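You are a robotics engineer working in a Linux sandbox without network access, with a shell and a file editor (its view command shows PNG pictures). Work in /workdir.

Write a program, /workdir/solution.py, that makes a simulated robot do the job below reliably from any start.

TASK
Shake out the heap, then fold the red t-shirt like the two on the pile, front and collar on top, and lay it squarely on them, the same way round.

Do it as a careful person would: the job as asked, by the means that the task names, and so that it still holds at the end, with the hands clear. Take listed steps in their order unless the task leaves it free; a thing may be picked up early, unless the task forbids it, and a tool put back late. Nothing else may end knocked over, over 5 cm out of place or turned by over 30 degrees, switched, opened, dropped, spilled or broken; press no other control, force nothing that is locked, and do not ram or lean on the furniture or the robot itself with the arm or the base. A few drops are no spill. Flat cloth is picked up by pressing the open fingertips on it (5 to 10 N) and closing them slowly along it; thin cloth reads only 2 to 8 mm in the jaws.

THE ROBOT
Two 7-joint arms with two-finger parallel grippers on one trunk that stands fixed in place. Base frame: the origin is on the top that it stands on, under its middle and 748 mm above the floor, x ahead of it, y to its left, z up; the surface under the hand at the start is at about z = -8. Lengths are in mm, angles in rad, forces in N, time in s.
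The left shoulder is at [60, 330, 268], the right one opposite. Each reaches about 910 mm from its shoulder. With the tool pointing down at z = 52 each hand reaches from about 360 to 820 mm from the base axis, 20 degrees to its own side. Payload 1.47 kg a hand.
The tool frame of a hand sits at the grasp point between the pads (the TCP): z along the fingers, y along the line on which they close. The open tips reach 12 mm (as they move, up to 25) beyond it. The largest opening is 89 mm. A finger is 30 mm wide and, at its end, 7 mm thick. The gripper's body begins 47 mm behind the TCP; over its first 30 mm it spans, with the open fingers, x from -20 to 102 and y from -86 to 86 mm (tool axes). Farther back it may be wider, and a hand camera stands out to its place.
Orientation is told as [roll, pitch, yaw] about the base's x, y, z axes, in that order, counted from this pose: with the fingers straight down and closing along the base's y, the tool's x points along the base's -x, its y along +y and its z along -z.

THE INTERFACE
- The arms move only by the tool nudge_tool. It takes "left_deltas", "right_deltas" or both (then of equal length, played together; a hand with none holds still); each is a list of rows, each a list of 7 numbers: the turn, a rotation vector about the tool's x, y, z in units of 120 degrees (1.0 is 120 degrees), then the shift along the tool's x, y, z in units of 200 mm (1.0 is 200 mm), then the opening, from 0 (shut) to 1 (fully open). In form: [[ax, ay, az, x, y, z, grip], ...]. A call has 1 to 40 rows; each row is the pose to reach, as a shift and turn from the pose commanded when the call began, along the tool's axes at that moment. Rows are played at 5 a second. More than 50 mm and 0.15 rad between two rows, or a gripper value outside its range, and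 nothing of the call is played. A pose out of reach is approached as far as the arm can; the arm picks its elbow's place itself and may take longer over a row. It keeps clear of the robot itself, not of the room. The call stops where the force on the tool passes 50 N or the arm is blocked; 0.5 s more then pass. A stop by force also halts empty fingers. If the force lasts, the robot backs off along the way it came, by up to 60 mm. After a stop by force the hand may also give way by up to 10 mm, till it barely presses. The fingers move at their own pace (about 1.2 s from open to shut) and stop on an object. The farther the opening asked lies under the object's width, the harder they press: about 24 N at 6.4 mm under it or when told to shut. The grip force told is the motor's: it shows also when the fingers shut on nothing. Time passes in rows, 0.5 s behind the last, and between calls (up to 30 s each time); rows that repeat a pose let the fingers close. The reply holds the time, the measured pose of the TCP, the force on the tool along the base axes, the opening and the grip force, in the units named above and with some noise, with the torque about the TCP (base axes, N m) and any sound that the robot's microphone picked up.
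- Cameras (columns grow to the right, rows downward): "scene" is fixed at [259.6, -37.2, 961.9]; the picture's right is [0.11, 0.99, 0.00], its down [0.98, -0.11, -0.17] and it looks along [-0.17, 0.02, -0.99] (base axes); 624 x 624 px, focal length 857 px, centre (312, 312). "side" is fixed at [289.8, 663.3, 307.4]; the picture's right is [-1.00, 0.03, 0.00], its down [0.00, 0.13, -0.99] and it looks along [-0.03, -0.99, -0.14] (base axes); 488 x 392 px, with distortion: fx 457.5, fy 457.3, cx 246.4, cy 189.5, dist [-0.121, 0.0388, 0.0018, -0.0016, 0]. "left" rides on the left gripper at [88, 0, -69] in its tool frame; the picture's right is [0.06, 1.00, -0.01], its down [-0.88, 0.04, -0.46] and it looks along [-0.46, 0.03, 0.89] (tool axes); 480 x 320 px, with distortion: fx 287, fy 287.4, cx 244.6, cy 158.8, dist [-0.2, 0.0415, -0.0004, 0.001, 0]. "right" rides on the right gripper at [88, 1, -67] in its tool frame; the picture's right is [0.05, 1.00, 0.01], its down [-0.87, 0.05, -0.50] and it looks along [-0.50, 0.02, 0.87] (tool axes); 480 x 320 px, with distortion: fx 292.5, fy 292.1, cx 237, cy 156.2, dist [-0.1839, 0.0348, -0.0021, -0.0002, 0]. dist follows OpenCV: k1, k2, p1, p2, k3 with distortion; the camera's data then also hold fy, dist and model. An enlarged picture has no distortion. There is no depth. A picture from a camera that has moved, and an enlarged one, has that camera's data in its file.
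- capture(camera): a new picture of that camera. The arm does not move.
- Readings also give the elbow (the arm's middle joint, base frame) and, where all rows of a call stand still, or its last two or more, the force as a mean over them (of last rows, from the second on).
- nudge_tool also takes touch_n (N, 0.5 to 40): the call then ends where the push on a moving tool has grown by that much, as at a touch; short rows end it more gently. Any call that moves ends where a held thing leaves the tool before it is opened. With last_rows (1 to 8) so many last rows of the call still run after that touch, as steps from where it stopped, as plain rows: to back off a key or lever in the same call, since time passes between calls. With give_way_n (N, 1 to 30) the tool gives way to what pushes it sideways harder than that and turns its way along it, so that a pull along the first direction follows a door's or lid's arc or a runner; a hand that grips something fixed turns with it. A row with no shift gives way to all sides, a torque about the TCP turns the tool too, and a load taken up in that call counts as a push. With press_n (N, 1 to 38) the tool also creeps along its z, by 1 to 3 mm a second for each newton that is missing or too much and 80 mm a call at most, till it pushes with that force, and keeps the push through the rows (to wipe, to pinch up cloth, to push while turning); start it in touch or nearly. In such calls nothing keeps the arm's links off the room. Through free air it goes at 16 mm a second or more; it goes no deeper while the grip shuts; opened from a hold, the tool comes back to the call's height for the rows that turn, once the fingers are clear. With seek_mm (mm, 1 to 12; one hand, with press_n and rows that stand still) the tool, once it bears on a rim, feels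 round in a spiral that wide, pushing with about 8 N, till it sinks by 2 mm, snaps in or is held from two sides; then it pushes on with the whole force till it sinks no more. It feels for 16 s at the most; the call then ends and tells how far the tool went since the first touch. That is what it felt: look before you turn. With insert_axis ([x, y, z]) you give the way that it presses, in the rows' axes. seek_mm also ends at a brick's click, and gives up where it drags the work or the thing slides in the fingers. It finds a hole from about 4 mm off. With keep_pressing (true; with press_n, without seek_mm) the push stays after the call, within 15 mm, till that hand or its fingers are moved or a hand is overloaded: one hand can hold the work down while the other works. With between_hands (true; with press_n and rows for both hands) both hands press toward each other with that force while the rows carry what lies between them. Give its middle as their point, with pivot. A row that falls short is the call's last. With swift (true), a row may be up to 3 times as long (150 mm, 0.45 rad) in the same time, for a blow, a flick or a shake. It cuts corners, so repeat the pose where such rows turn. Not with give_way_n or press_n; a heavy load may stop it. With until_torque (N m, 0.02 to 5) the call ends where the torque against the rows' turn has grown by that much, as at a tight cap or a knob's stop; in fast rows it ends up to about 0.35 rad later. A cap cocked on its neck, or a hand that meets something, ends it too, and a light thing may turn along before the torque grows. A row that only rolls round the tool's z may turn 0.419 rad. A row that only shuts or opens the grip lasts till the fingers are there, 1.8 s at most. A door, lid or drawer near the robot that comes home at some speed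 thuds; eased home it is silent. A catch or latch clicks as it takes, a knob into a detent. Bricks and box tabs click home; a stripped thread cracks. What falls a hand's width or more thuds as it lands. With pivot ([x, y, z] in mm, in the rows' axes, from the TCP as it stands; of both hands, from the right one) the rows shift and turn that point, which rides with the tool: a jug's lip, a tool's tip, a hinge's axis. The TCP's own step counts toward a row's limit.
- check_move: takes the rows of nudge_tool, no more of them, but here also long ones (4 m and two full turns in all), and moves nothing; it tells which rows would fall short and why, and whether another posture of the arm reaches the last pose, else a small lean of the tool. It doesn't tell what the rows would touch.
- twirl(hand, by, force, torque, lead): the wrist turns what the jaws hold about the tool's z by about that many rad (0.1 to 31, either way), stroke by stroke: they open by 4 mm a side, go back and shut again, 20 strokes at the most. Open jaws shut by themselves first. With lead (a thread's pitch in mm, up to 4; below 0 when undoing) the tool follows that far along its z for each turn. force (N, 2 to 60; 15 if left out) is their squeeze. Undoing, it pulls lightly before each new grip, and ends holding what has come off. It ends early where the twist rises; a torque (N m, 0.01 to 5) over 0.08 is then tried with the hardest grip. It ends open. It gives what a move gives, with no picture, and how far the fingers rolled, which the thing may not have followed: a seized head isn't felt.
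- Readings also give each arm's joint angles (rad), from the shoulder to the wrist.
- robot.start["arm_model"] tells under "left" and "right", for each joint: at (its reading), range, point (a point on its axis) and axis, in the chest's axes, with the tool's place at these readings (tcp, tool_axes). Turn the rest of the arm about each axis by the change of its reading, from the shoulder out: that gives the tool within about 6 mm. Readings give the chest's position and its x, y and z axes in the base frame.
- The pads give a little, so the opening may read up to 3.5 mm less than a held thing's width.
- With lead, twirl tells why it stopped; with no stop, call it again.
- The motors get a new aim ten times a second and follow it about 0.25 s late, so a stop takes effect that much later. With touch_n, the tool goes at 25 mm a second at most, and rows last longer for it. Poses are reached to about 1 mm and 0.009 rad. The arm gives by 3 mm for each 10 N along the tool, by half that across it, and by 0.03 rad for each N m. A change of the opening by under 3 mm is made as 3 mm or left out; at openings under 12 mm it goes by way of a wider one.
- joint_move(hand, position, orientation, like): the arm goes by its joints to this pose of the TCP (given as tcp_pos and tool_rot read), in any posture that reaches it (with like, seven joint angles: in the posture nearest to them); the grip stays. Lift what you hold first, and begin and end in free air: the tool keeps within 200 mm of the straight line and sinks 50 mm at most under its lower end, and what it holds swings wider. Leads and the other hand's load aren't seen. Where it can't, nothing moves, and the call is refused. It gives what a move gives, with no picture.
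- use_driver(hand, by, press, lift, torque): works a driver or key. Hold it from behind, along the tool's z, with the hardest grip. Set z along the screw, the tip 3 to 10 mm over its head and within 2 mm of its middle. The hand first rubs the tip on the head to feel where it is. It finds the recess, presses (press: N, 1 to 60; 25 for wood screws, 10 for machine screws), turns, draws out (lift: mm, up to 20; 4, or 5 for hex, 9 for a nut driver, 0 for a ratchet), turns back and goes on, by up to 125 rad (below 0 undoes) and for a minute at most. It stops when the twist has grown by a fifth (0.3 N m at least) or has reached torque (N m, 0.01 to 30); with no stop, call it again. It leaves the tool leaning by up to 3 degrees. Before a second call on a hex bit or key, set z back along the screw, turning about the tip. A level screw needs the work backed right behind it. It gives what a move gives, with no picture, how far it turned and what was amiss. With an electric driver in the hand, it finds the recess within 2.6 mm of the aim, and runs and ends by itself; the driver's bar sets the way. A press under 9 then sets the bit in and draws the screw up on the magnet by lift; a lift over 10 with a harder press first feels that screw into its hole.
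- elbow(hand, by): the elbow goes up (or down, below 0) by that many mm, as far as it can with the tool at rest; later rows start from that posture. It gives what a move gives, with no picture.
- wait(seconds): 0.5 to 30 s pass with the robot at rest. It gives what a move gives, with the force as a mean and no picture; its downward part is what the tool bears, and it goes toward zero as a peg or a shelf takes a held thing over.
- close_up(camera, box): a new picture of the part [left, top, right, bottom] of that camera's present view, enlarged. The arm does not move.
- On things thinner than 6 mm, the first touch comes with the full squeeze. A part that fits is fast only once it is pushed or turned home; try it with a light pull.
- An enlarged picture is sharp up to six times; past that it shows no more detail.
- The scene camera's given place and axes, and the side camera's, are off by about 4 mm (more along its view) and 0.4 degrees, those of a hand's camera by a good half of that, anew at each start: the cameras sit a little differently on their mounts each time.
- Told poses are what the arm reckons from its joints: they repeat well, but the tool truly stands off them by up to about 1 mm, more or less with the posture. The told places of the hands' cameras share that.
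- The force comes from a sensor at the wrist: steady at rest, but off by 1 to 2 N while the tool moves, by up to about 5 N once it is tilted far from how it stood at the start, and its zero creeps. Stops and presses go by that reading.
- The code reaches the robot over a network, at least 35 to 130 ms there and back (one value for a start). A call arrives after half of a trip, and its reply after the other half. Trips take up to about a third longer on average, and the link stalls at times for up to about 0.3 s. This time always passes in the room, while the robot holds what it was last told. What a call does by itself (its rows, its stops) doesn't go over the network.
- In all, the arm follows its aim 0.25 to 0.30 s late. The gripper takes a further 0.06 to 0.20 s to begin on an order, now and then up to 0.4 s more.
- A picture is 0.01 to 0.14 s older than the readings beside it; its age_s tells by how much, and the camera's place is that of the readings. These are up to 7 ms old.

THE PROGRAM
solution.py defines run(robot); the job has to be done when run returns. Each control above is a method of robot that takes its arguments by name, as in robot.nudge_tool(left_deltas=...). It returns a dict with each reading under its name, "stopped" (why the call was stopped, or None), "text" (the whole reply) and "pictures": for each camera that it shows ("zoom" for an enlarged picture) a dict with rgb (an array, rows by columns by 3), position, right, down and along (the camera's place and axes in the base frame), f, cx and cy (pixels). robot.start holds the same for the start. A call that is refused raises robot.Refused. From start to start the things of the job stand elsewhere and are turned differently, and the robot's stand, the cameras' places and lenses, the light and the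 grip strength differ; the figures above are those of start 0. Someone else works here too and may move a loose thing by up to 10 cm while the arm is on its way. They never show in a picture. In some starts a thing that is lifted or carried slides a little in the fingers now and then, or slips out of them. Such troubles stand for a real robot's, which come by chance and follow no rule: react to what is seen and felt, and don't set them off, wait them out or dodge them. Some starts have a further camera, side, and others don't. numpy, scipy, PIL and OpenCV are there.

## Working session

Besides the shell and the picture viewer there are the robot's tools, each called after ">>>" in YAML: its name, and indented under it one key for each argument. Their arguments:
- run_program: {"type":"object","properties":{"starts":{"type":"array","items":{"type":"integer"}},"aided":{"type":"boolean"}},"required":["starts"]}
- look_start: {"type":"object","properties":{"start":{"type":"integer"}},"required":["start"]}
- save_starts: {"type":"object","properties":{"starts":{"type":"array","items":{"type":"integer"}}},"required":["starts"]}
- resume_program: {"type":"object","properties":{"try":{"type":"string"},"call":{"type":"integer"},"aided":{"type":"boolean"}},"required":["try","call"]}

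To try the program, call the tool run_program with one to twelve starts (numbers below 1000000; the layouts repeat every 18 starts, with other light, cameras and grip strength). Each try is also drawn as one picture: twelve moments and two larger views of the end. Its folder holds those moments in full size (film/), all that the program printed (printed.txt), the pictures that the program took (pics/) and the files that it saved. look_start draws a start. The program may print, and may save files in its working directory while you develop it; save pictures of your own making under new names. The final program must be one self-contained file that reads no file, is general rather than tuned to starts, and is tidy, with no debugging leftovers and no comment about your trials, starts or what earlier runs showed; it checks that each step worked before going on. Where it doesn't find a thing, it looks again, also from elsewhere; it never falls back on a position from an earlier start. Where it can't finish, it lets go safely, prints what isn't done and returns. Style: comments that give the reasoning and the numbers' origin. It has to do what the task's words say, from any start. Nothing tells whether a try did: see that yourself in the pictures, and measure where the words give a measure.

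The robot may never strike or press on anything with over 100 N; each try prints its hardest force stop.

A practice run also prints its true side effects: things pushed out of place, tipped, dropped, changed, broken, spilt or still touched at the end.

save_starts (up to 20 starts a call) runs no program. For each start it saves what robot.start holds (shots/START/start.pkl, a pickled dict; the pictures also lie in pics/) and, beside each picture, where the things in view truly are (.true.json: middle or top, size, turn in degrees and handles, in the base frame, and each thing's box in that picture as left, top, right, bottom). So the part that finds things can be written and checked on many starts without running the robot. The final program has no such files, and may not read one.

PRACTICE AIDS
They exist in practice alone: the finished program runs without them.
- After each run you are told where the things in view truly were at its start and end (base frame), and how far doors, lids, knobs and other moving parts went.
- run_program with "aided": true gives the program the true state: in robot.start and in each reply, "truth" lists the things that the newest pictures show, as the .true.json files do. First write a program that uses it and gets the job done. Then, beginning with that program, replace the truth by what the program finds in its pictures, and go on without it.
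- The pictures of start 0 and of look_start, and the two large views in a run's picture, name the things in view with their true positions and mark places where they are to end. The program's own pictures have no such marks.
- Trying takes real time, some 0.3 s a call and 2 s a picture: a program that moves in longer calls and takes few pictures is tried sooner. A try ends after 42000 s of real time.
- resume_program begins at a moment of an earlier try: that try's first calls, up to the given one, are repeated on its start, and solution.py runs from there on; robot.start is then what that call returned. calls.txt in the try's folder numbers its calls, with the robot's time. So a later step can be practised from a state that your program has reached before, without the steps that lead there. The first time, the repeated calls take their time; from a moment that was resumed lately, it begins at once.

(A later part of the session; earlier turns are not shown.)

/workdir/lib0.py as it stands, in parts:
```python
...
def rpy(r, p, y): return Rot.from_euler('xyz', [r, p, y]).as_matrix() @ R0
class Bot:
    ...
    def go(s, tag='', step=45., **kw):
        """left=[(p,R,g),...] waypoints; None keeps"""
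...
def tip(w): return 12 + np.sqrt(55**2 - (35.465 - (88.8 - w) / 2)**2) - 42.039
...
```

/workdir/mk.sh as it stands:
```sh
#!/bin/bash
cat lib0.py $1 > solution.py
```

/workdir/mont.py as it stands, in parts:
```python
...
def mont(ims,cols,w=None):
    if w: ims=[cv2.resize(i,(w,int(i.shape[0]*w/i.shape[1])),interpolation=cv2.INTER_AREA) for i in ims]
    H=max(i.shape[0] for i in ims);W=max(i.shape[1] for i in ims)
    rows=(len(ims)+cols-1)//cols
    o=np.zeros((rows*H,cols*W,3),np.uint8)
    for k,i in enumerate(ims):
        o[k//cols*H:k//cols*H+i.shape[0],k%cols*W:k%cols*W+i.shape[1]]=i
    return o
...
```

View /workdir/tmp/a.png

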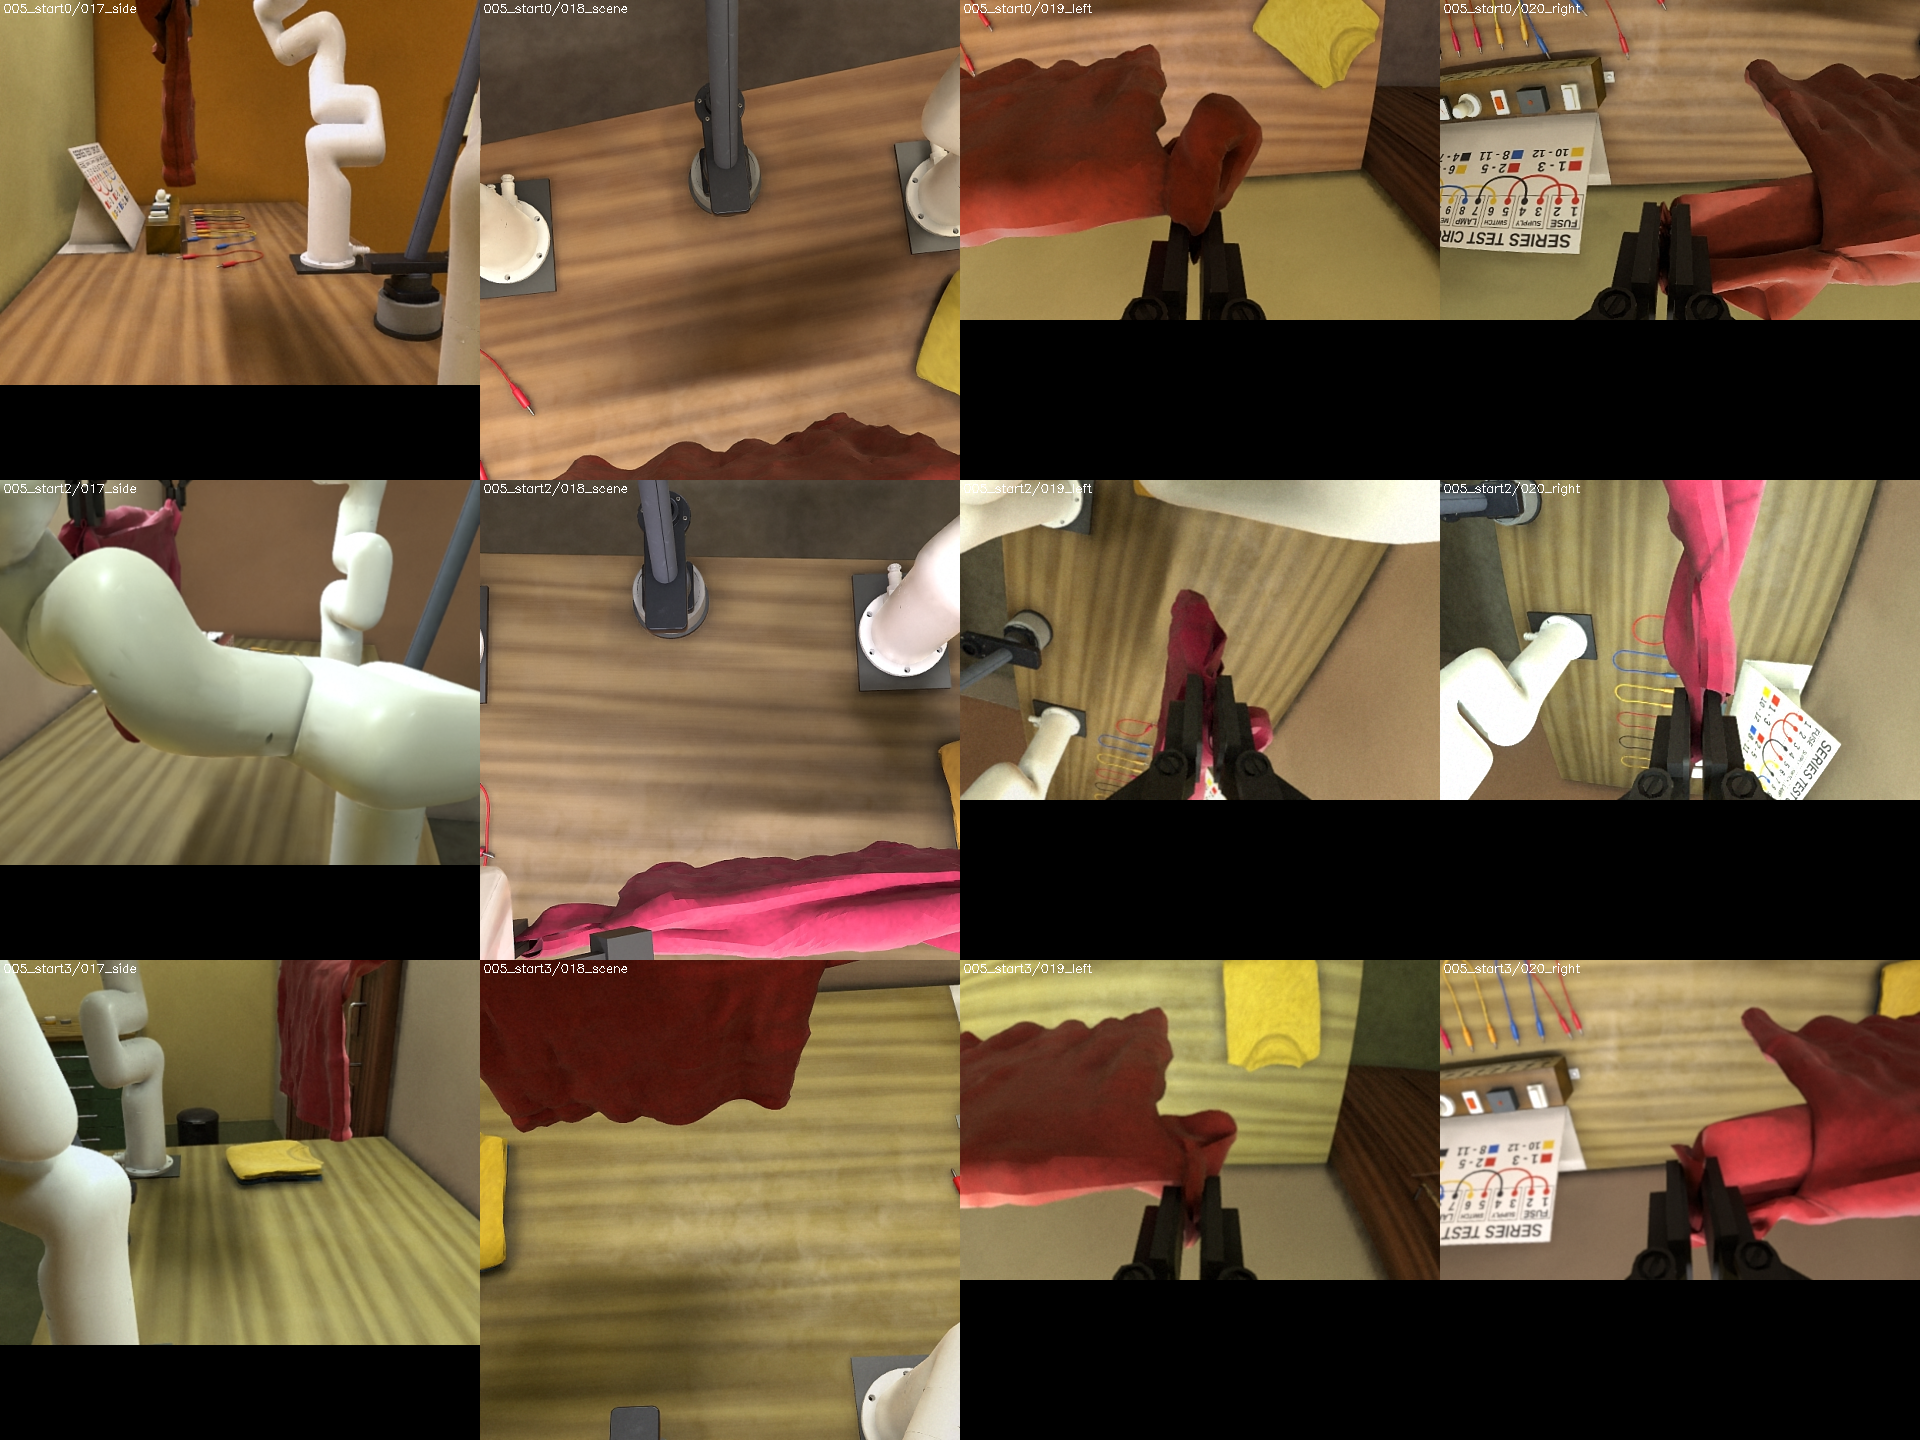

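View /workdir/runs/005_start0/film.png

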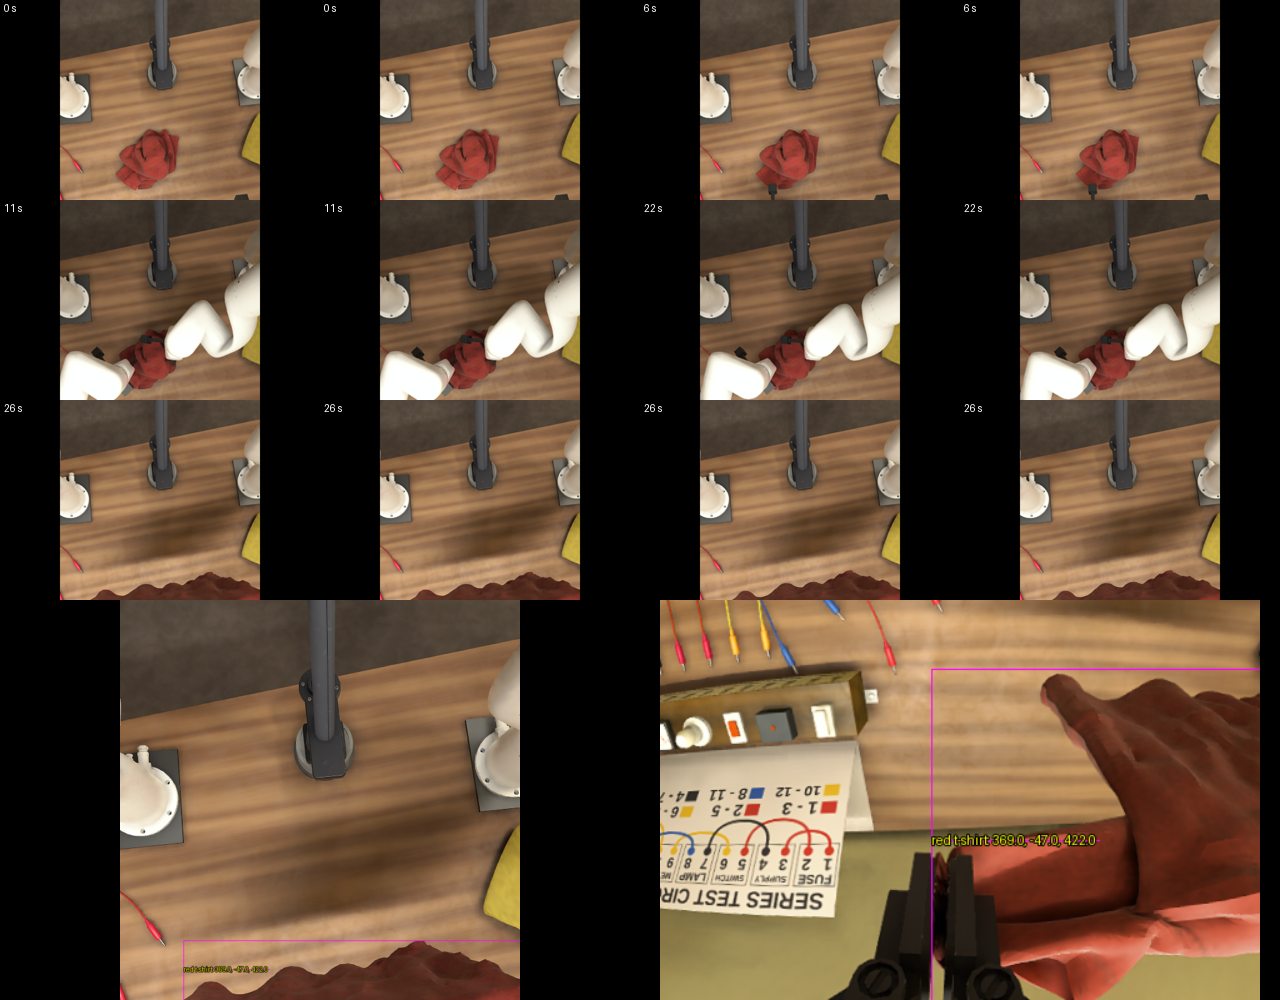

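```bash
cd /workdir
cat > e3.py <<'E'
def run(robot):
    b = Bot(robot); out = {'start': robot.start, 'pics': [], 'truth': []}
    b.log = lambda *a: None
    def keep(r):
        out['pics'] += list(r['pictures'].values()); out['truth'] += r.get('truth', [])
    b.go('look', left=([390, 230, 500], rpy(0, .55, 0), 1), right=([390, -230, 500], rpy(0, .55, 0), 1))
    out['r'] = [b.last]
    for h in ('left', 'right'): keep(robot.capture(camera=h))
    keep(robot.close_up(camera='left', box=[0, 0, 480, 320]))
    keep(robot.close_up(camera='right', box=[0, 0, 480, 320]))
    out['r'].append(robot.check_move(left_deltas=[[0, 0, 0, 1, 0, 2, 1], [0, 0, 0, 2, 0, 2, 1], [0, 0, 0, -4, 0, 0, 1]]))
    out['r'].append(robot.joint_move(hand='left', position=[350, 150, 300], orientation=[0, 0, -1.57], like=[.55, 0, 0, 1.5, 0, 1.5, 2.1]))
    pickle.dump(out, open('out.pkl', 'wb'))
E
./mk.sh e3.py
```

```text
(no output)
```

>>> run_program:
  starts: [1,4,6,8,9,10,13,15]
  aided: true

```text
start 1: the program ran to its end; ended at 9 s after 7 calls; force stops 0; side effects: none; picture: runs/006_start1/film.png
truly, at the start (base frame, mm): red t-shirt middle [157.0, 69.0, 32.0], its own corners (two of the hem, then the upper outer ends) [[237.0, 67.0, 1.0], [164.0, 65.0, 1.0], [116.0, 171.0, 1.0], [206.0, -13.0, 1.0]], the middle of its top edge [76.0, 98.0, 5.0], 21% lying open; folded yellow t-shirt middle [368.0, -347.0, 30.0]; red patch lead middle [259.0, 418.0, 3.0]; folded blue t-shirt middle [363.0, -354.0, 10.0]; blue patch lead middle [331.0, 503.0, 2.0]; red banana plug middle [192.0, 395.0, 6.0], turned 136.0 degrees; blue banana plug middle [229.0, 478.0, 6.0], turned 87.0 degrees; red banana plug middle [150.0, 412.0, 6.0], turned 101.0 degrees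; blue banana plug middle [238.0, 518.0, 6.0], turned 88.0 degrees
truly, at the end (base frame, mm): red t-shirt middle [157.0, 69.0, 32.0], its own corners (two of the hem, then the upper outer ends) [[237.0, 67.0, 1.0], [164.0, 65.0, 1.0], [116.0, 171.0, 1.0], [206.0, -13.0, 1.0]], the middle of its top edge [76.0, 98.0, 5.0], 21% lying open; red patch lead middle [259.0, 418.0, 3.0]; red banana plug middle [192.0, 395.0, 6.0], turned 136.0 degrees; red banana plug middle [150.0, 412.0, 6.0], turned 101.0 degrees

start 4: the program ran to its end; ended at 9 s after 7 calls; force stops 0; side effects: none; picture: runs/006_start4/film.png
truly, at the start (base frame, mm): red t-shirt middle [355.0, -35.0, 22.0], its own corners (two of the hem, then the upper outer ends) [[285.0, -72.0, -8.0], [347.0, -35.0, -8.0], [441.0, -104.0, -8.0], [272.0, 12.0, -8.0]], the middle of its top edge [440.0, -20.0, -4.0], 20% lying open; folded yellow t-shirt middle [354.0, 171.0, 20.0]; folded blue t-shirt middle [358.0, 178.0, 0.0]; red banana plug middle [357.0, -442.0, -4.0], turned -24.0 degrees; red banana plug middle [334.0, -396.0, -4.0], turned -42.0 degrees; blue banana plug middle [382.0, -532.0, -4.0], turned -89.0 degrees; red patch lead middle [275.0, -485.0, -7.0]; blue banana plug middle [383.0, -590.0, -4.0], turned -89.0 degrees; blue patch lead middle [284.0, -564.0, -7.0]; wiring chart middle [662.0, -724.0, 123.0], turned -89.0 degrees
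truly, at the end (base frame, mm): red t-shirt middle [355.0, -35.0, 22.0], its own corners (two of the hem, then the upper outer ends) [[285.0, -72.0, -8.0], [347.0, -35.0, -8.0], [441.0, -104.0, -8.0], [272.0, 12.0, -8.0]], the middle of its top edge [440.0, -20.0, -4.0], 20% lying open; folded yellow t-shirt middle [354.0, 171.0, 20.0]; folded blue t-shirt middle [358.0, 178.0, 0.0]

start 6: the program ran to its end; ended at 9 s after 7 calls; force stops 0; side effects: none; picture: runs/006_start6/film.png
truly, at the start (base frame, mm): red t-shirt middle [376.0, -197.0, 27.0], its own corners (two of the hem, then the upper outer ends) [[300.0, -175.0, -3.0], [371.0, -192.0, -3.0], [390.0, -307.0, -3.0], [349.0, -107.0, -3.0]], the middle of its top edge [447.0, -247.0, 1.0], 21% lying open; folded yellow t-shirt middle [263.0, 139.0, 26.0]; folded blue t-shirt middle [269.0, 133.0, 6.0]; red banana plug middle [383.0, -487.0, 2.0], turned -104.0 degrees; red patch lead middle [293.0, -496.0, -2.0]; red banana plug middle [397.0, -528.0, 1.0], turned -96.0 degrees
truly, at the end (base frame, mm): red t-shirt middle [376.0, -197.0, 27.0], its own corners (two of the hem, then the upper outer ends) [[300.0, -175.0, -3.0], [371.0, -192.0, -3.0], [390.0, -307.0, -3.0], [349.0, -107.0, -3.0]], the middle of its top edge [447.0, -247.0, 1.0], 21% lying open; folded yellow t-shirt middle [263.0, 139.0, 26.0]; folded blue t-shirt middle [269.0, 133.0, 6.0]

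start 8: the program ran to its end; ended at 6 s after 7 calls; force stops 0; side effects: none; picture: runs/006_start8/film.png
truly, at the start (base frame, mm): red t-shirt middle [196.0, 151.0, 24.0], its own corners (two of the hem, then the upper outer ends) [[275.0, 144.0, -6.0], [203.0, 147.0, -6.0], [161.0, 256.0, -7.0], [240.0, 67.0, -7.0]], the middle of its top edge [117.0, 185.0, -3.0], 21% lying open; red patch lead middle [234.0, 505.0, -5.0]; blue patch lead middle [221.0, 651.0, -5.0]; red banana plug middle [177.0, 461.0, -2.0], turned 87.0 degrees; blue banana plug middle [169.0, 585.0, -2.0], turned 115.0 degrees; folded yellow t-shirt middle [286.0, -213.0, 22.0]
truly, at the end (base frame, mm): red t-shirt middle [196.0, 151.0, 24.0], its own corners (two of the hem, then the upper outer ends) [[275.0, 144.0, -6.0], [203.0, 147.0, -6.0], [161.0, 256.0, -7.0], [240.0, 67.0, -7.0]], the middle of its top edge [117.0, 185.0, -3.0], 21% lying open

start 9: the program ran to its end; ended at 6 s after 7 calls; force stops 0; side effects: none; picture: runs/006_start9/film.png
truly, at the start (base frame, mm): red t-shirt middle [286.0, 184.0, 29.0], its own corners (two of the hem, then the upper outer ends) [[365.0, 176.0, -1.0], [292.0, 180.0, -1.0], [253.0, 290.0, -2.0], [328.0, 100.0, -2.0]], the middle of its top edge [207.0, 220.0, 3.0], 21% lying open; red patch lead middle [288.0, 514.0, 0.0]; red banana plug middle [167.0, 520.0, 3.0], turned 80.0 degrees; red banana plug middle [235.0, 588.0, 3.0], turned 56.0 degrees; folded yellow t-shirt middle [177.0, -125.0, 27.0]; folded blue t-shirt middle [170.0, -120.0, 7.0]
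truly, at the end (base frame, mm): red t-shirt middle [286.0, 184.0, 29.0], its own corners (two of the hem, then the upper outer ends) [[365.0, 176.0, -1.0], [292.0, 180.0, -1.0], [253.0, 290.0, -2.0], [328.0, 100.0, -2.0]], the middle of its top edge [207.0, 220.0, 3.0], 21% lying open; folded yellow t-shirt middle [177.0, -125.0, 27.0]; folded blue t-shirt middle [170.0, -120.0, 7.0]

start 10: the program ran to its end; ended at 9 s after 7 calls; force stops 0; side effects: none; picture: runs/006_start10/film.png
truly, at the start (base frame, mm): red t-shirt middle [178.0, -176.0, 28.0], its own corners (two of the hem, then the upper outer ends) [[102.0, -198.0, -3.0], [171.0, -174.0, -3.0], [249.0, -261.0, -3.0], [107.0, -113.0, -3.0]], the middle of its top edge [265.0, -179.0, 1.0], 20% lying open; red banana plug middle [262.0, -413.0, 2.0], turned -72.0 degrees; blue banana plug middle [271.0, -560.0, 2.0], turned -40.0 degrees; red banana plug middle [194.0, -545.0, 2.0], turned -102.0 degrees; blue banana plug middle [216.0, -597.0, 2.0], turned -20.0 degrees; red patch lead middle [140.0, -463.0, -1.0]; blue patch lead middle [183.0, -646.0, -1.0]; folded yellow t-shirt middle [156.0, 158.0, 26.0]; wiring chart middle [560.0, -751.0, 129.0], turned -83.0 degrees; folded blue t-shirt middle [161.0, 165.0, 6.0]
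truly, at the end (base frame, mm): red t-shirt middle [178.0, -176.0, 28.0], its own corners (two of the hem, then the upper outer ends) [[102.0, -198.0, -3.0], [171.0, -174.0, -3.0], [249.0, -261.0, -3.0], [107.0, -113.0, -3.0]], the middle of its top edge [265.0, -179.0, 1.0], 20% lying open; folded yellow t-shirt middle [156.0, 158.0, 26.0]; folded blue t-shirt middle [161.0, 165.0, 6.0]

start 13: the program ran to its end; ended at 6 s after 7 calls; force stops 0; side effects: none; picture: runs/006_start13/film.png
truly, at the start (base frame, mm): red t-shirt middle [290.0, 210.0, 27.0], its own corners (two of the hem, then the upper outer ends) [[212.0, 197.0, -3.0], [283.0, 213.0, -3.0], [350.0, 118.0, -3.0], [227.0, 280.0, -3.0]], the middle of its top edge [376.0, 197.0, 1.0], 21% lying open; red banana plug middle [280.0, -93.0, 1.0], turned -89.0 degrees; blue banana plug middle [329.0, -169.0, 1.0], turned -75.0 degrees; red banana plug middle [269.0, -115.0, 1.0], turned -98.0 degrees; folded yellow t-shirt middle [148.0, 537.0, 25.0]; folded blue t-shirt middle [155.0, 542.0, 5.0]; blue banana plug middle [336.0, -245.0, 1.0], turned -119.0 degrees; red patch lead middle [179.0, -100.0, 0.0]
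truly, at the end (base frame, mm): red t-shirt middle [290.0, 210.0, 27.0], its own corners (two of the hem, then the upper outer ends) [[212.0, 197.0, -3.0], [283.0, 213.0, -3.0], [350.0, 118.0, -3.0], [227.0, 280.0, -3.0]], the middle of its top edge [376.0, 197.0, 1.0], 21% lying open; red banana plug middle [280.0, -93.0, 1.0], turned -89.0 degrees; red banana plug middle [269.0, -115.0, 1.0], turned -98.0 degrees; red patch lead middle [179.0, -100.0, 0.0]; blue banana plug middle [329.0, -169.0, 1.0], turned -75.0 degrees

start 15: the program ran to its end; ended at 8 s after 7 calls; force stops 0; side effects: none; picture: runs/006_start15/film.png
truly, at the start (base frame, mm): red t-shirt middle [275.0, -99.0, 30.0], its own corners (two of the hem, then the upper outer ends) [[196.0, -91.0, -1.0], [269.0, -94.0, -1.0], [309.0, -204.0, -1.0], [232.0, -14.0, -1.0]], the middle of its top edge [354.0, -133.0, 3.0], 21% lying open; red banana plug middle [302.0, -404.0, 3.0], turned -59.0 degrees; red banana plug middle [291.0, -511.0, 4.0], turned -73.0 degrees; red patch lead middle [203.0, -473.0, 0.0]
truly, at the end (base frame, mm): red t-shirt middle [275.0, -99.0, 30.0], its own corners (two of the hem, then the upper outer ends) [[196.0, -91.0, -1.0], [269.0, -94.0, -1.0], [309.0, -204.0, -1.0], [232.0, -14.0, -1.0]], the middle of its top edge [354.0, -133.0, 3.0], 21% lying open; folded yellow t-shirt middle [341.0, 303.0, 28.0]; folded blue t-shirt middle [346.0, 309.0, 8.0]
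truly, parts that move: door bolt slides from 0 (shut) to 40 (open) mm: 0 at the start, 0 to 0 on the way, 0 at the end
```

```bash
cd /workdir; cat > geo.py <<'E'
import numpy as np, cv2
def project(p, P):
    d = np.asarray(P, float) - p['position']
    z = d @ p['along']; x = d @ p['right'] / z; y = d @ p['down'] / z
    if 'dist' in p:
        k1, k2, p1, p2, k3 = p['dist']; r = x * x + y * y; s = 1 + r * (k1 + r * (k2 + r * k3))
        x, y = x * s + 2 * p1 * x * y + p2 * (r + 2 * x * x), y * s + p1 * (r + 2 * y * y) + 2 * p2 * x * y
    uv = np.stack([p['cx'] + p['f'] * x, p['cy'] + p.get('fy', p['f']) * y], -1)
    uv[z < 1] = -1e4
    return uv
def ortho(p, z, x0=-200, x1=900, y0=-800, y1=800, res=2.):
    X, Y = np.meshgrid(np.arange(x1, x0, -res), np.arange(y1, y0, -res), indexing='ij')
    uv = project(p, np.stack([X, Y, X * 0 + z], -1)).astype(np.float32)
    return cv2.remap(p['rgb'], uv[..., 0] - .5, uv[..., 1] - .5, cv2.INTER_LINEAR)
E
python3 - <<'E'
import pickle,numpy as np,cv2
from geo import *; from mont import mont
ims=[]
for s in [1,4,6,8,9,10,13,15]:
    o=pickle.load(open(f'runs/006_start{s}/out.pkl','rb'))
    if s==1:
        print({k:v for k,v in o['r'][1].items()}); print(o['r'][2]['text'][:500]); print([k for k in o['r'][0]])
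        print({k:(v if k!='rgb' else v.shape) for k,v in o['pics'][2].items()})
    a=ortho(o['pics'][0],-4,res=2.5);b=ortho(o['pics'][1],-4,res=2.5)
    a[:,320:]=b[:,320:]; a=np.ascontiguousarray(a[...,::-1])
    for x in range(-200,901,100):
        for y in range(-800,801,100): cv2.circle(a,(int((800-y)/2.5),int((900-x)/2.5)),2 if x%500==0 and y%500==0 else 1,(255,255,0),-1)
    cv2.putText(a,str(s),(5,20),0,.7,(255,255,255),2)
    ims.append(a[:400])
cv2.imwrite('tmp/a.png',mont(ims,3))
E
```

```text
{'stopped': None, 'text': "left hand would fall short: row 1, 2, 3 (row 1: the arm would meet the robot's body; short by 96.0 mm and 0.0 rad; no clear posture reaches the last pose from here)", 'left hand would fall short': "row 1, 2, 3 (row 1: the arm would meet the robot's body; short by 96.0 mm and 0.0 rad; no clear posture reaches the last pose from here)", 'truth': [{'name': 'red t-shirt', 'centre': [157.0, 69.0, 32.0], 'corners': [[254.0, 10.0, 3.0], [120.0, 190.0, 8.0], [62.0, 121.0, 1.0], [220.0, -36.0, 3.0]], 'top_z': 111.0, 'own_corners': [[237.0, 67.0, 1.0], [164.0, 65.0, 1.0], [116.0, 171.0, 1.0], [206.0, -13.0, 1.0]], 'lies_open': 0.21, 'neck': [76.0, 98.0, 5.0]}], 'pictures': {}}
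t: 8.8
left_tcp_pos: [350.5, 150.4, 300.6]
left_tool_rot: [-0.002, 0.0, -1.572]
left_force: [0.0, 0.1, -0.2]
left_wrist_torque: [-0.01, 0.0, 0.0]
left_gripper_width: 88.8
left_finger_force: 0.0
left_joint angles: [-0.187, -0.579, 0.574, 2.265, 0.307, 1.389, 1.82]
left_elbow: [-56.0, 278.9, 537.0]
right_tcp_pos: [390.1, -230.1, 499.7]
right_tool_rot: [0.002, 0.547, -0.003]
right_force: [0.2, -0.2, -0.2]
right_wrist_torque: [0.02, 0.03, 0.0]
right_gripper_width: 88.8
right_finger_force: 0.0
right_
['stopped', 'text', 't', 'left_tcp_pos', 'left_tool_rot', 'left_force', 'left_wrist_torque', 'left_gripper_width', 'left_finger_force', 'left_joint angles', 'left_elbow', 'right_tcp_pos', 'right_tool_rot', 'right_force', 'right_wrist_torque', 'right_gripper_width', 'right_finger_force', 'right_joint angles', 'right_elbow', "left joints allow a turn about the tool's z of", "right joints allow a turn about the tool's z of", 'chest position', 'chest axes', 'truth', 'pictures']
{'position': array([349. , 227.1, 601.8]), 'right': array([-0.0129,  0.9989,  0.0434]), 'down': array([ 0.997 ,  0.0161, -0.0755]), 'along': array([-0.0762,  0.0423, -0.9962]), 'f': 237.6, 'cx': 248.9, 'cy': 164.7, 'age_s': 0.022, 'rgb': (320, 480, 3)}
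```

View /workdir/tmp/a.png

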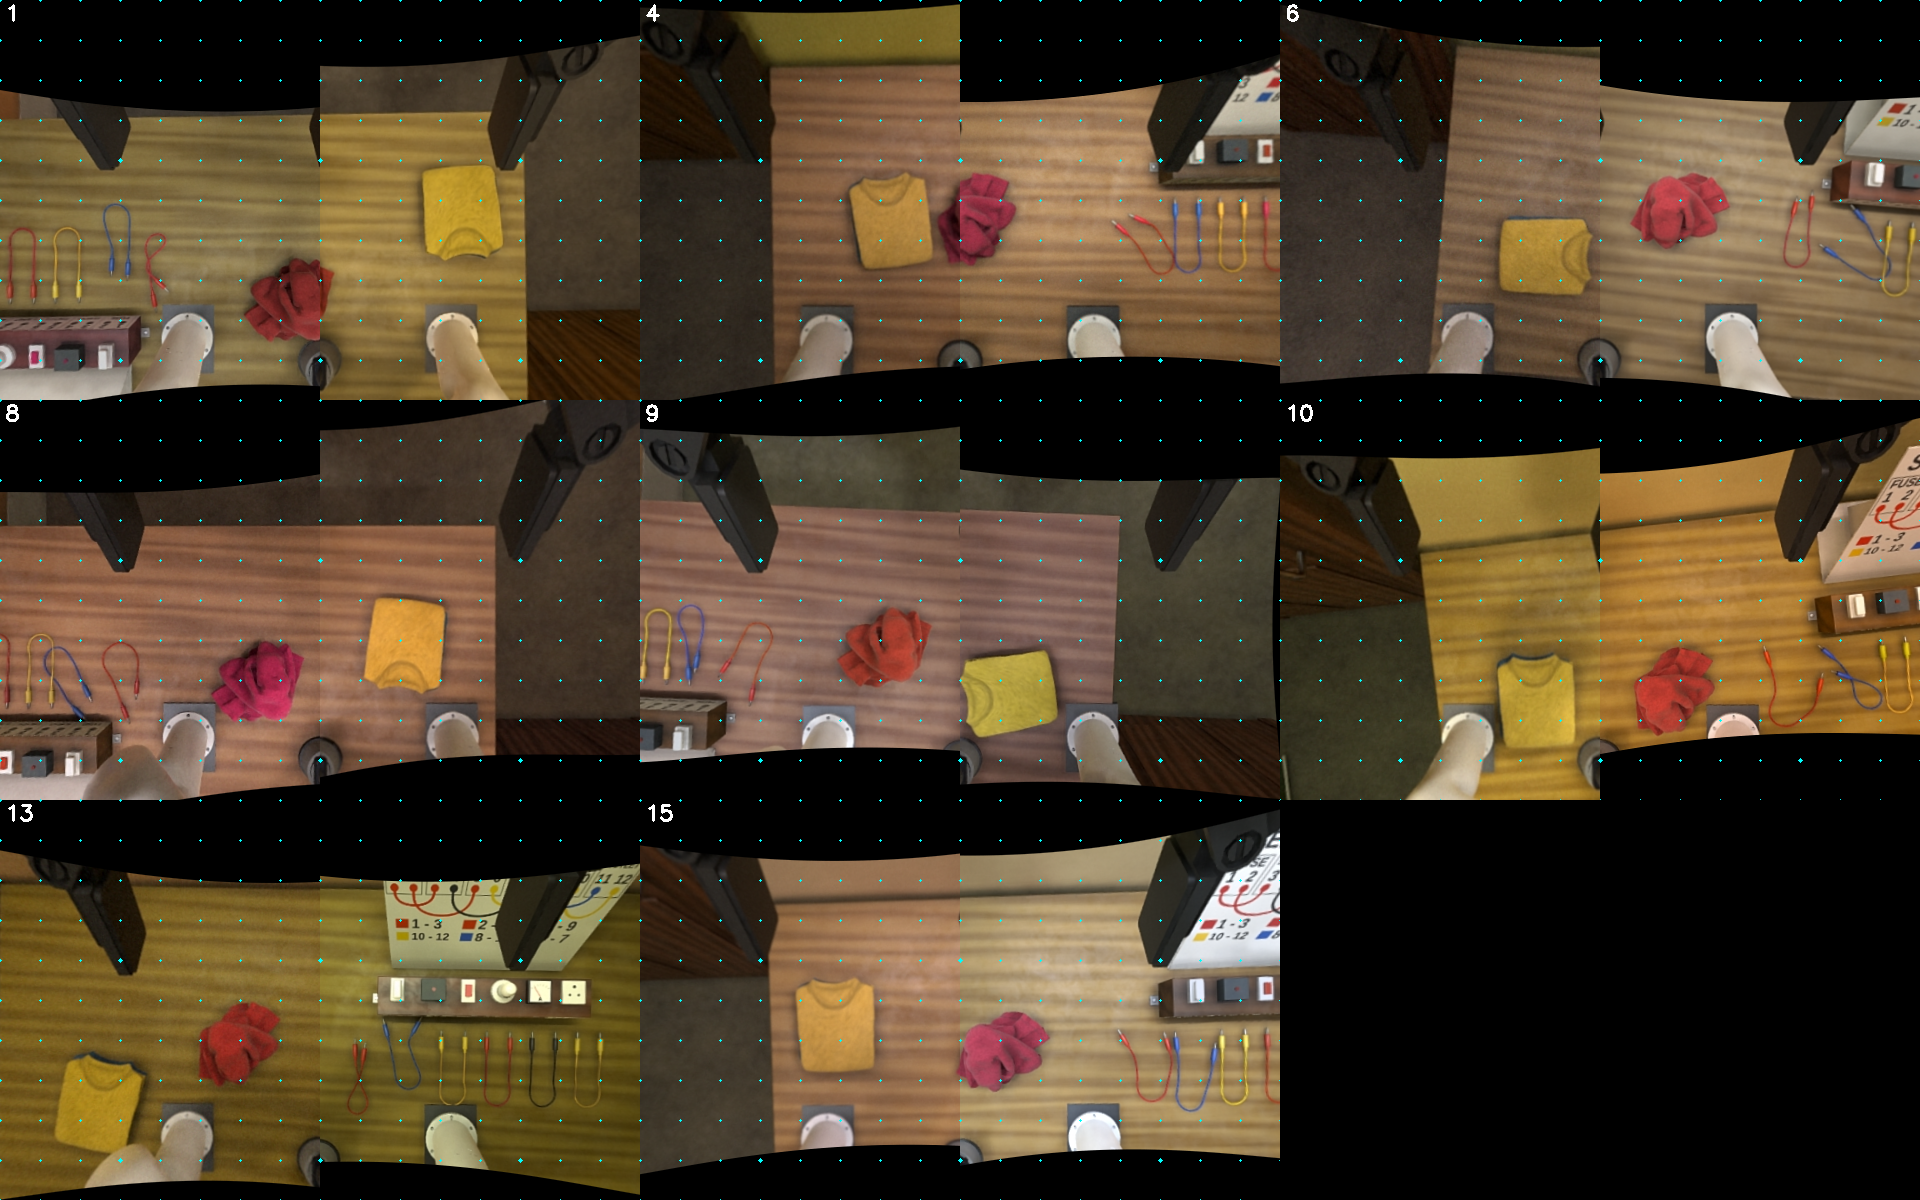

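>>> save_starts:
  starts: [21,39,57,75,93,111,129,147,165,183,201,31,1000,5001,77777,123456]

```text
shots/21: start.pkl, pics/000_scene.true.json, pics/000_right.true.json, pics/000_left.true.json, pics/000_side.true.json
shots/39: start.pkl, pics/000_scene.true.json, pics/000_right.true.json, pics/000_left.true.json, pics/000_side.true.json
shots/57: start.pkl, pics/000_scene.true.json, pics/000_right.true.json, pics/000_left.true.json, pics/000_side.true.json
shots/75: start.pkl, pics/000_scene.true.json, pics/000_right.true.json, pics/000_left.true.json, pics/000_side.true.json
shots/93: start.pkl, pics/000_scene.true.json, pics/000_right.true.json, pics/000_left.true.json, pics/000_side.true.json
shots/111: start.pkl, pics/000_scene.true.json, pics/000_right.true.json, pics/000_left.true.json, pics/000_side.true.json
shots/129: start.pkl, pics/000_scene.true.json, pics/000_right.true.json, pics/000_left.true.json, pics/000_side.true.json
shots/147: start.pkl, pics/000_scene.true.json, pics/000_right.true.json, pics/000_left.true.json, pics/000_side.true.json
shots/165: start.pkl, pics/000_scene.true.json, pics/000_right.true.json, pics/000_left.true.json, pics/000_side.true.json
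shots/183: start.pkl, pics/000_scene.true.json, pics/000_right.true.json, pics/000_left.true.json, pics/000_side.true.json
shots/201: start.pkl, pics/000_scene.true.json, pics/000_right.true.json, pics/000_left.true.json, pics/000_side.true.json
shots/31: start.pkl, pics/000_scene.true.json, pics/000_right.true.json, pics/000_left.true.json, pics/000_side.true.json
shots/1000: start.pkl, pics/000_scene.true.json, pics/000_right.true.json, pics/000_left.true.json, pics/000_side.true.json
shots/5001: start.pkl, pics/000_scene.true.json, pics/000_right.true.json, pics/000_left.true.json, pics/000_side.true.json
shots/77777: start.pkl, pics/000_scene.true.json, pics/000_right.true.json, pics/000_left.true.json, pics/000_side.true.json
shots/123456: start.pkl, pics/000_scene.true.json, pics/000_right.true.json, pics/000_left.true.json, pics/000_side.true.json
```

```bash
cd /workdir
python3 -c "
import pickle,json,glob,numpy as np
for i in [3,21, 39, 57, 75, 93, 111, 129, 147, 165, 183, 201,13, 31, 1000, 5001, 77777, 123456]:
    s=pickle.load(open(f'shots/{i}/start.pkl','rb'))
    seen={}
    for f in glob.glob(f'shots/{i}/pics/*.true.json'):
        for t in json.load(open(f))['things']: seen[t['name']]=t
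    r=seen['red t-shirt'];y=seen.get('folded yellow t-shirt',{})
    print(i,i%18,len(s['pictures']),s['left_tcp_pos'],r['centre'],r['own_corners'][2:],r['top_z'],y.get('centre'),y.get('corners',[0])[0])
"
```

```text
3 3 4 [317.5, 43.1, 369.3] [327.0, -50.0, 29.0] [[339.0, -160.0, -2.0], [301.0, 41.0, -2.0]] 108.0 [371.0, 284.0, 27.0] [248.0, 337.0, 28.0]
21 3 4 [318.6, 35.2, 369.7] [327.0, -50.0, 29.0] [[339.0, -160.0, -2.0], [301.0, 41.0, -2.0]] 108.0 [371.0, 284.0, 27.0] [248.0, 337.0, 28.0]
39 3 4 [530.5, 82.3, 351.5] [327.0, -50.0, 29.0] [[339.0, -160.0, -2.0], [301.0, 41.0, -2.0]] 108.0 [371.0, 284.0, 27.0] [248.0, 337.0, 28.0]
57 3 4 [318.6, 32.6, 369.6] [327.0, -50.0, 29.0] [[339.0, -160.0, -2.0], [301.0, 41.0, -2.0]] 108.0 [371.0, 284.0, 27.0] [248.0, 337.0, 28.0]
75 3 4 [388.0, 49.8, 293.1] [327.0, -50.0, 29.0] [[339.0, -160.0, -2.0], [301.0, 41.0, -2.0]] 108.0 [371.0, 284.0, 27.0] [248.0, 337.0, 28.0]
93 3 4 [378.1, 100.6, 350.2] [327.0, -50.0, 29.0] [[339.0, -160.0, -2.0], [301.0, 41.0, -2.0]] 108.0 [371.0, 284.0, 27.0] [248.0, 337.0, 28.0]
111 3 4 [383.2, 79.9, 311.7] [327.0, -50.0, 29.0] [[339.0, -160.0, -2.0], [301.0, 41.0, -2.0]] 108.0 [371.0, 284.0, 27.0] [248.0, 337.0, 28.0]
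129 3 4 [387.5, 56.4, 282.2] [327.0, -50.0, 29.0] [[339.0, -160.0, -2.0], [301.0, 41.0, -2.0]] 108.0 [371.0, 284.0, 27.0] [248.0, 337.0, 28.0]
147 3 4 [383.7, 73.4, 337.6] [327.0, -50.0, 29.0] [[339.0, -160.0, -2.0], [301.0, 41.0, -2.0]] 108.0 [371.0, 284.0, 27.0] [248.0, 337.0, 28.0]
165 3 4 [446.0, 124.6, 270.8] [327.0, -50.0, 29.0] [[339.0, -160.0, -2.0], [301.0, 41.0, -2.0]] 108.0 [371.0, 284.0, 27.0] [248.0, 337.0, 28.0]
183 3 4 [317.5, 43.7, 369.5] [327.0, -50.0, 29.0] [[339.0, -160.0, -2.0], [301.0, 41.0, -2.0]] 108.0 [371.0, 284.0, 27.0] [248.0, 337.0, 28.0]
201 3 4 [376.6, 109.9, 342.5] [327.0, -50.0, 29.0] [[339.0, -160.0, -2.0], [301.0, 41.0, -2.0]] 108.0 [371.0, 284.0, 27.0] [248.0, 337.0, 28.0]
13 13 4 [399.0, 455.4, 330.7] [290.0, 210.0, 27.0] [[350.0, 118.0, -3.0], [227.0, 280.0, -3.0]] 107.0 [148.0, 537.0, 25.0] [20.0, 493.0, 26.0]
31 13 4 [349.9, 406.6, 331.5] [290.0, 210.0, 27.0] [[350.0, 118.0, -3.0], [227.0, 280.0, -3.0]] 107.0 [148.0, 537.0, 25.0] [20.0, 493.0, 26.0]
1000 10 4 [462.8, -11.8, 355.0] [178.0, -176.0, 28.0] [[249.0, -261.0, -3.0], [107.0, -113.0, -3.0]] 107.0 None 0
5001 15 4 [319.4, 26.9, 369.9] [275.0, -99.0, 30.0] [[309.0, -204.0, -1.0], [232.0, -14.0, -1.0]] 109.0 [341.0, 303.0, 28.0] [225.0, 367.0, 28.0]
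77777 17 4 [442.2, 137.6, 258.6] [269.0, -62.0, 24.0] [[305.0, -167.0, -7.0], [225.0, 21.0, -7.0]] 103.0 [341.0, 252.0, 22.0] [226.0, 323.0, 22.0]
123456 12 4 [410.1, 214.5, 319.6] [386.0, -13.0, 25.0] [[447.0, -105.0, -6.0], [323.0, 57.0, -6.0]] 104.0 [376.0, 313.0, 23.0] [244.0, 298.0, 24.0]
```

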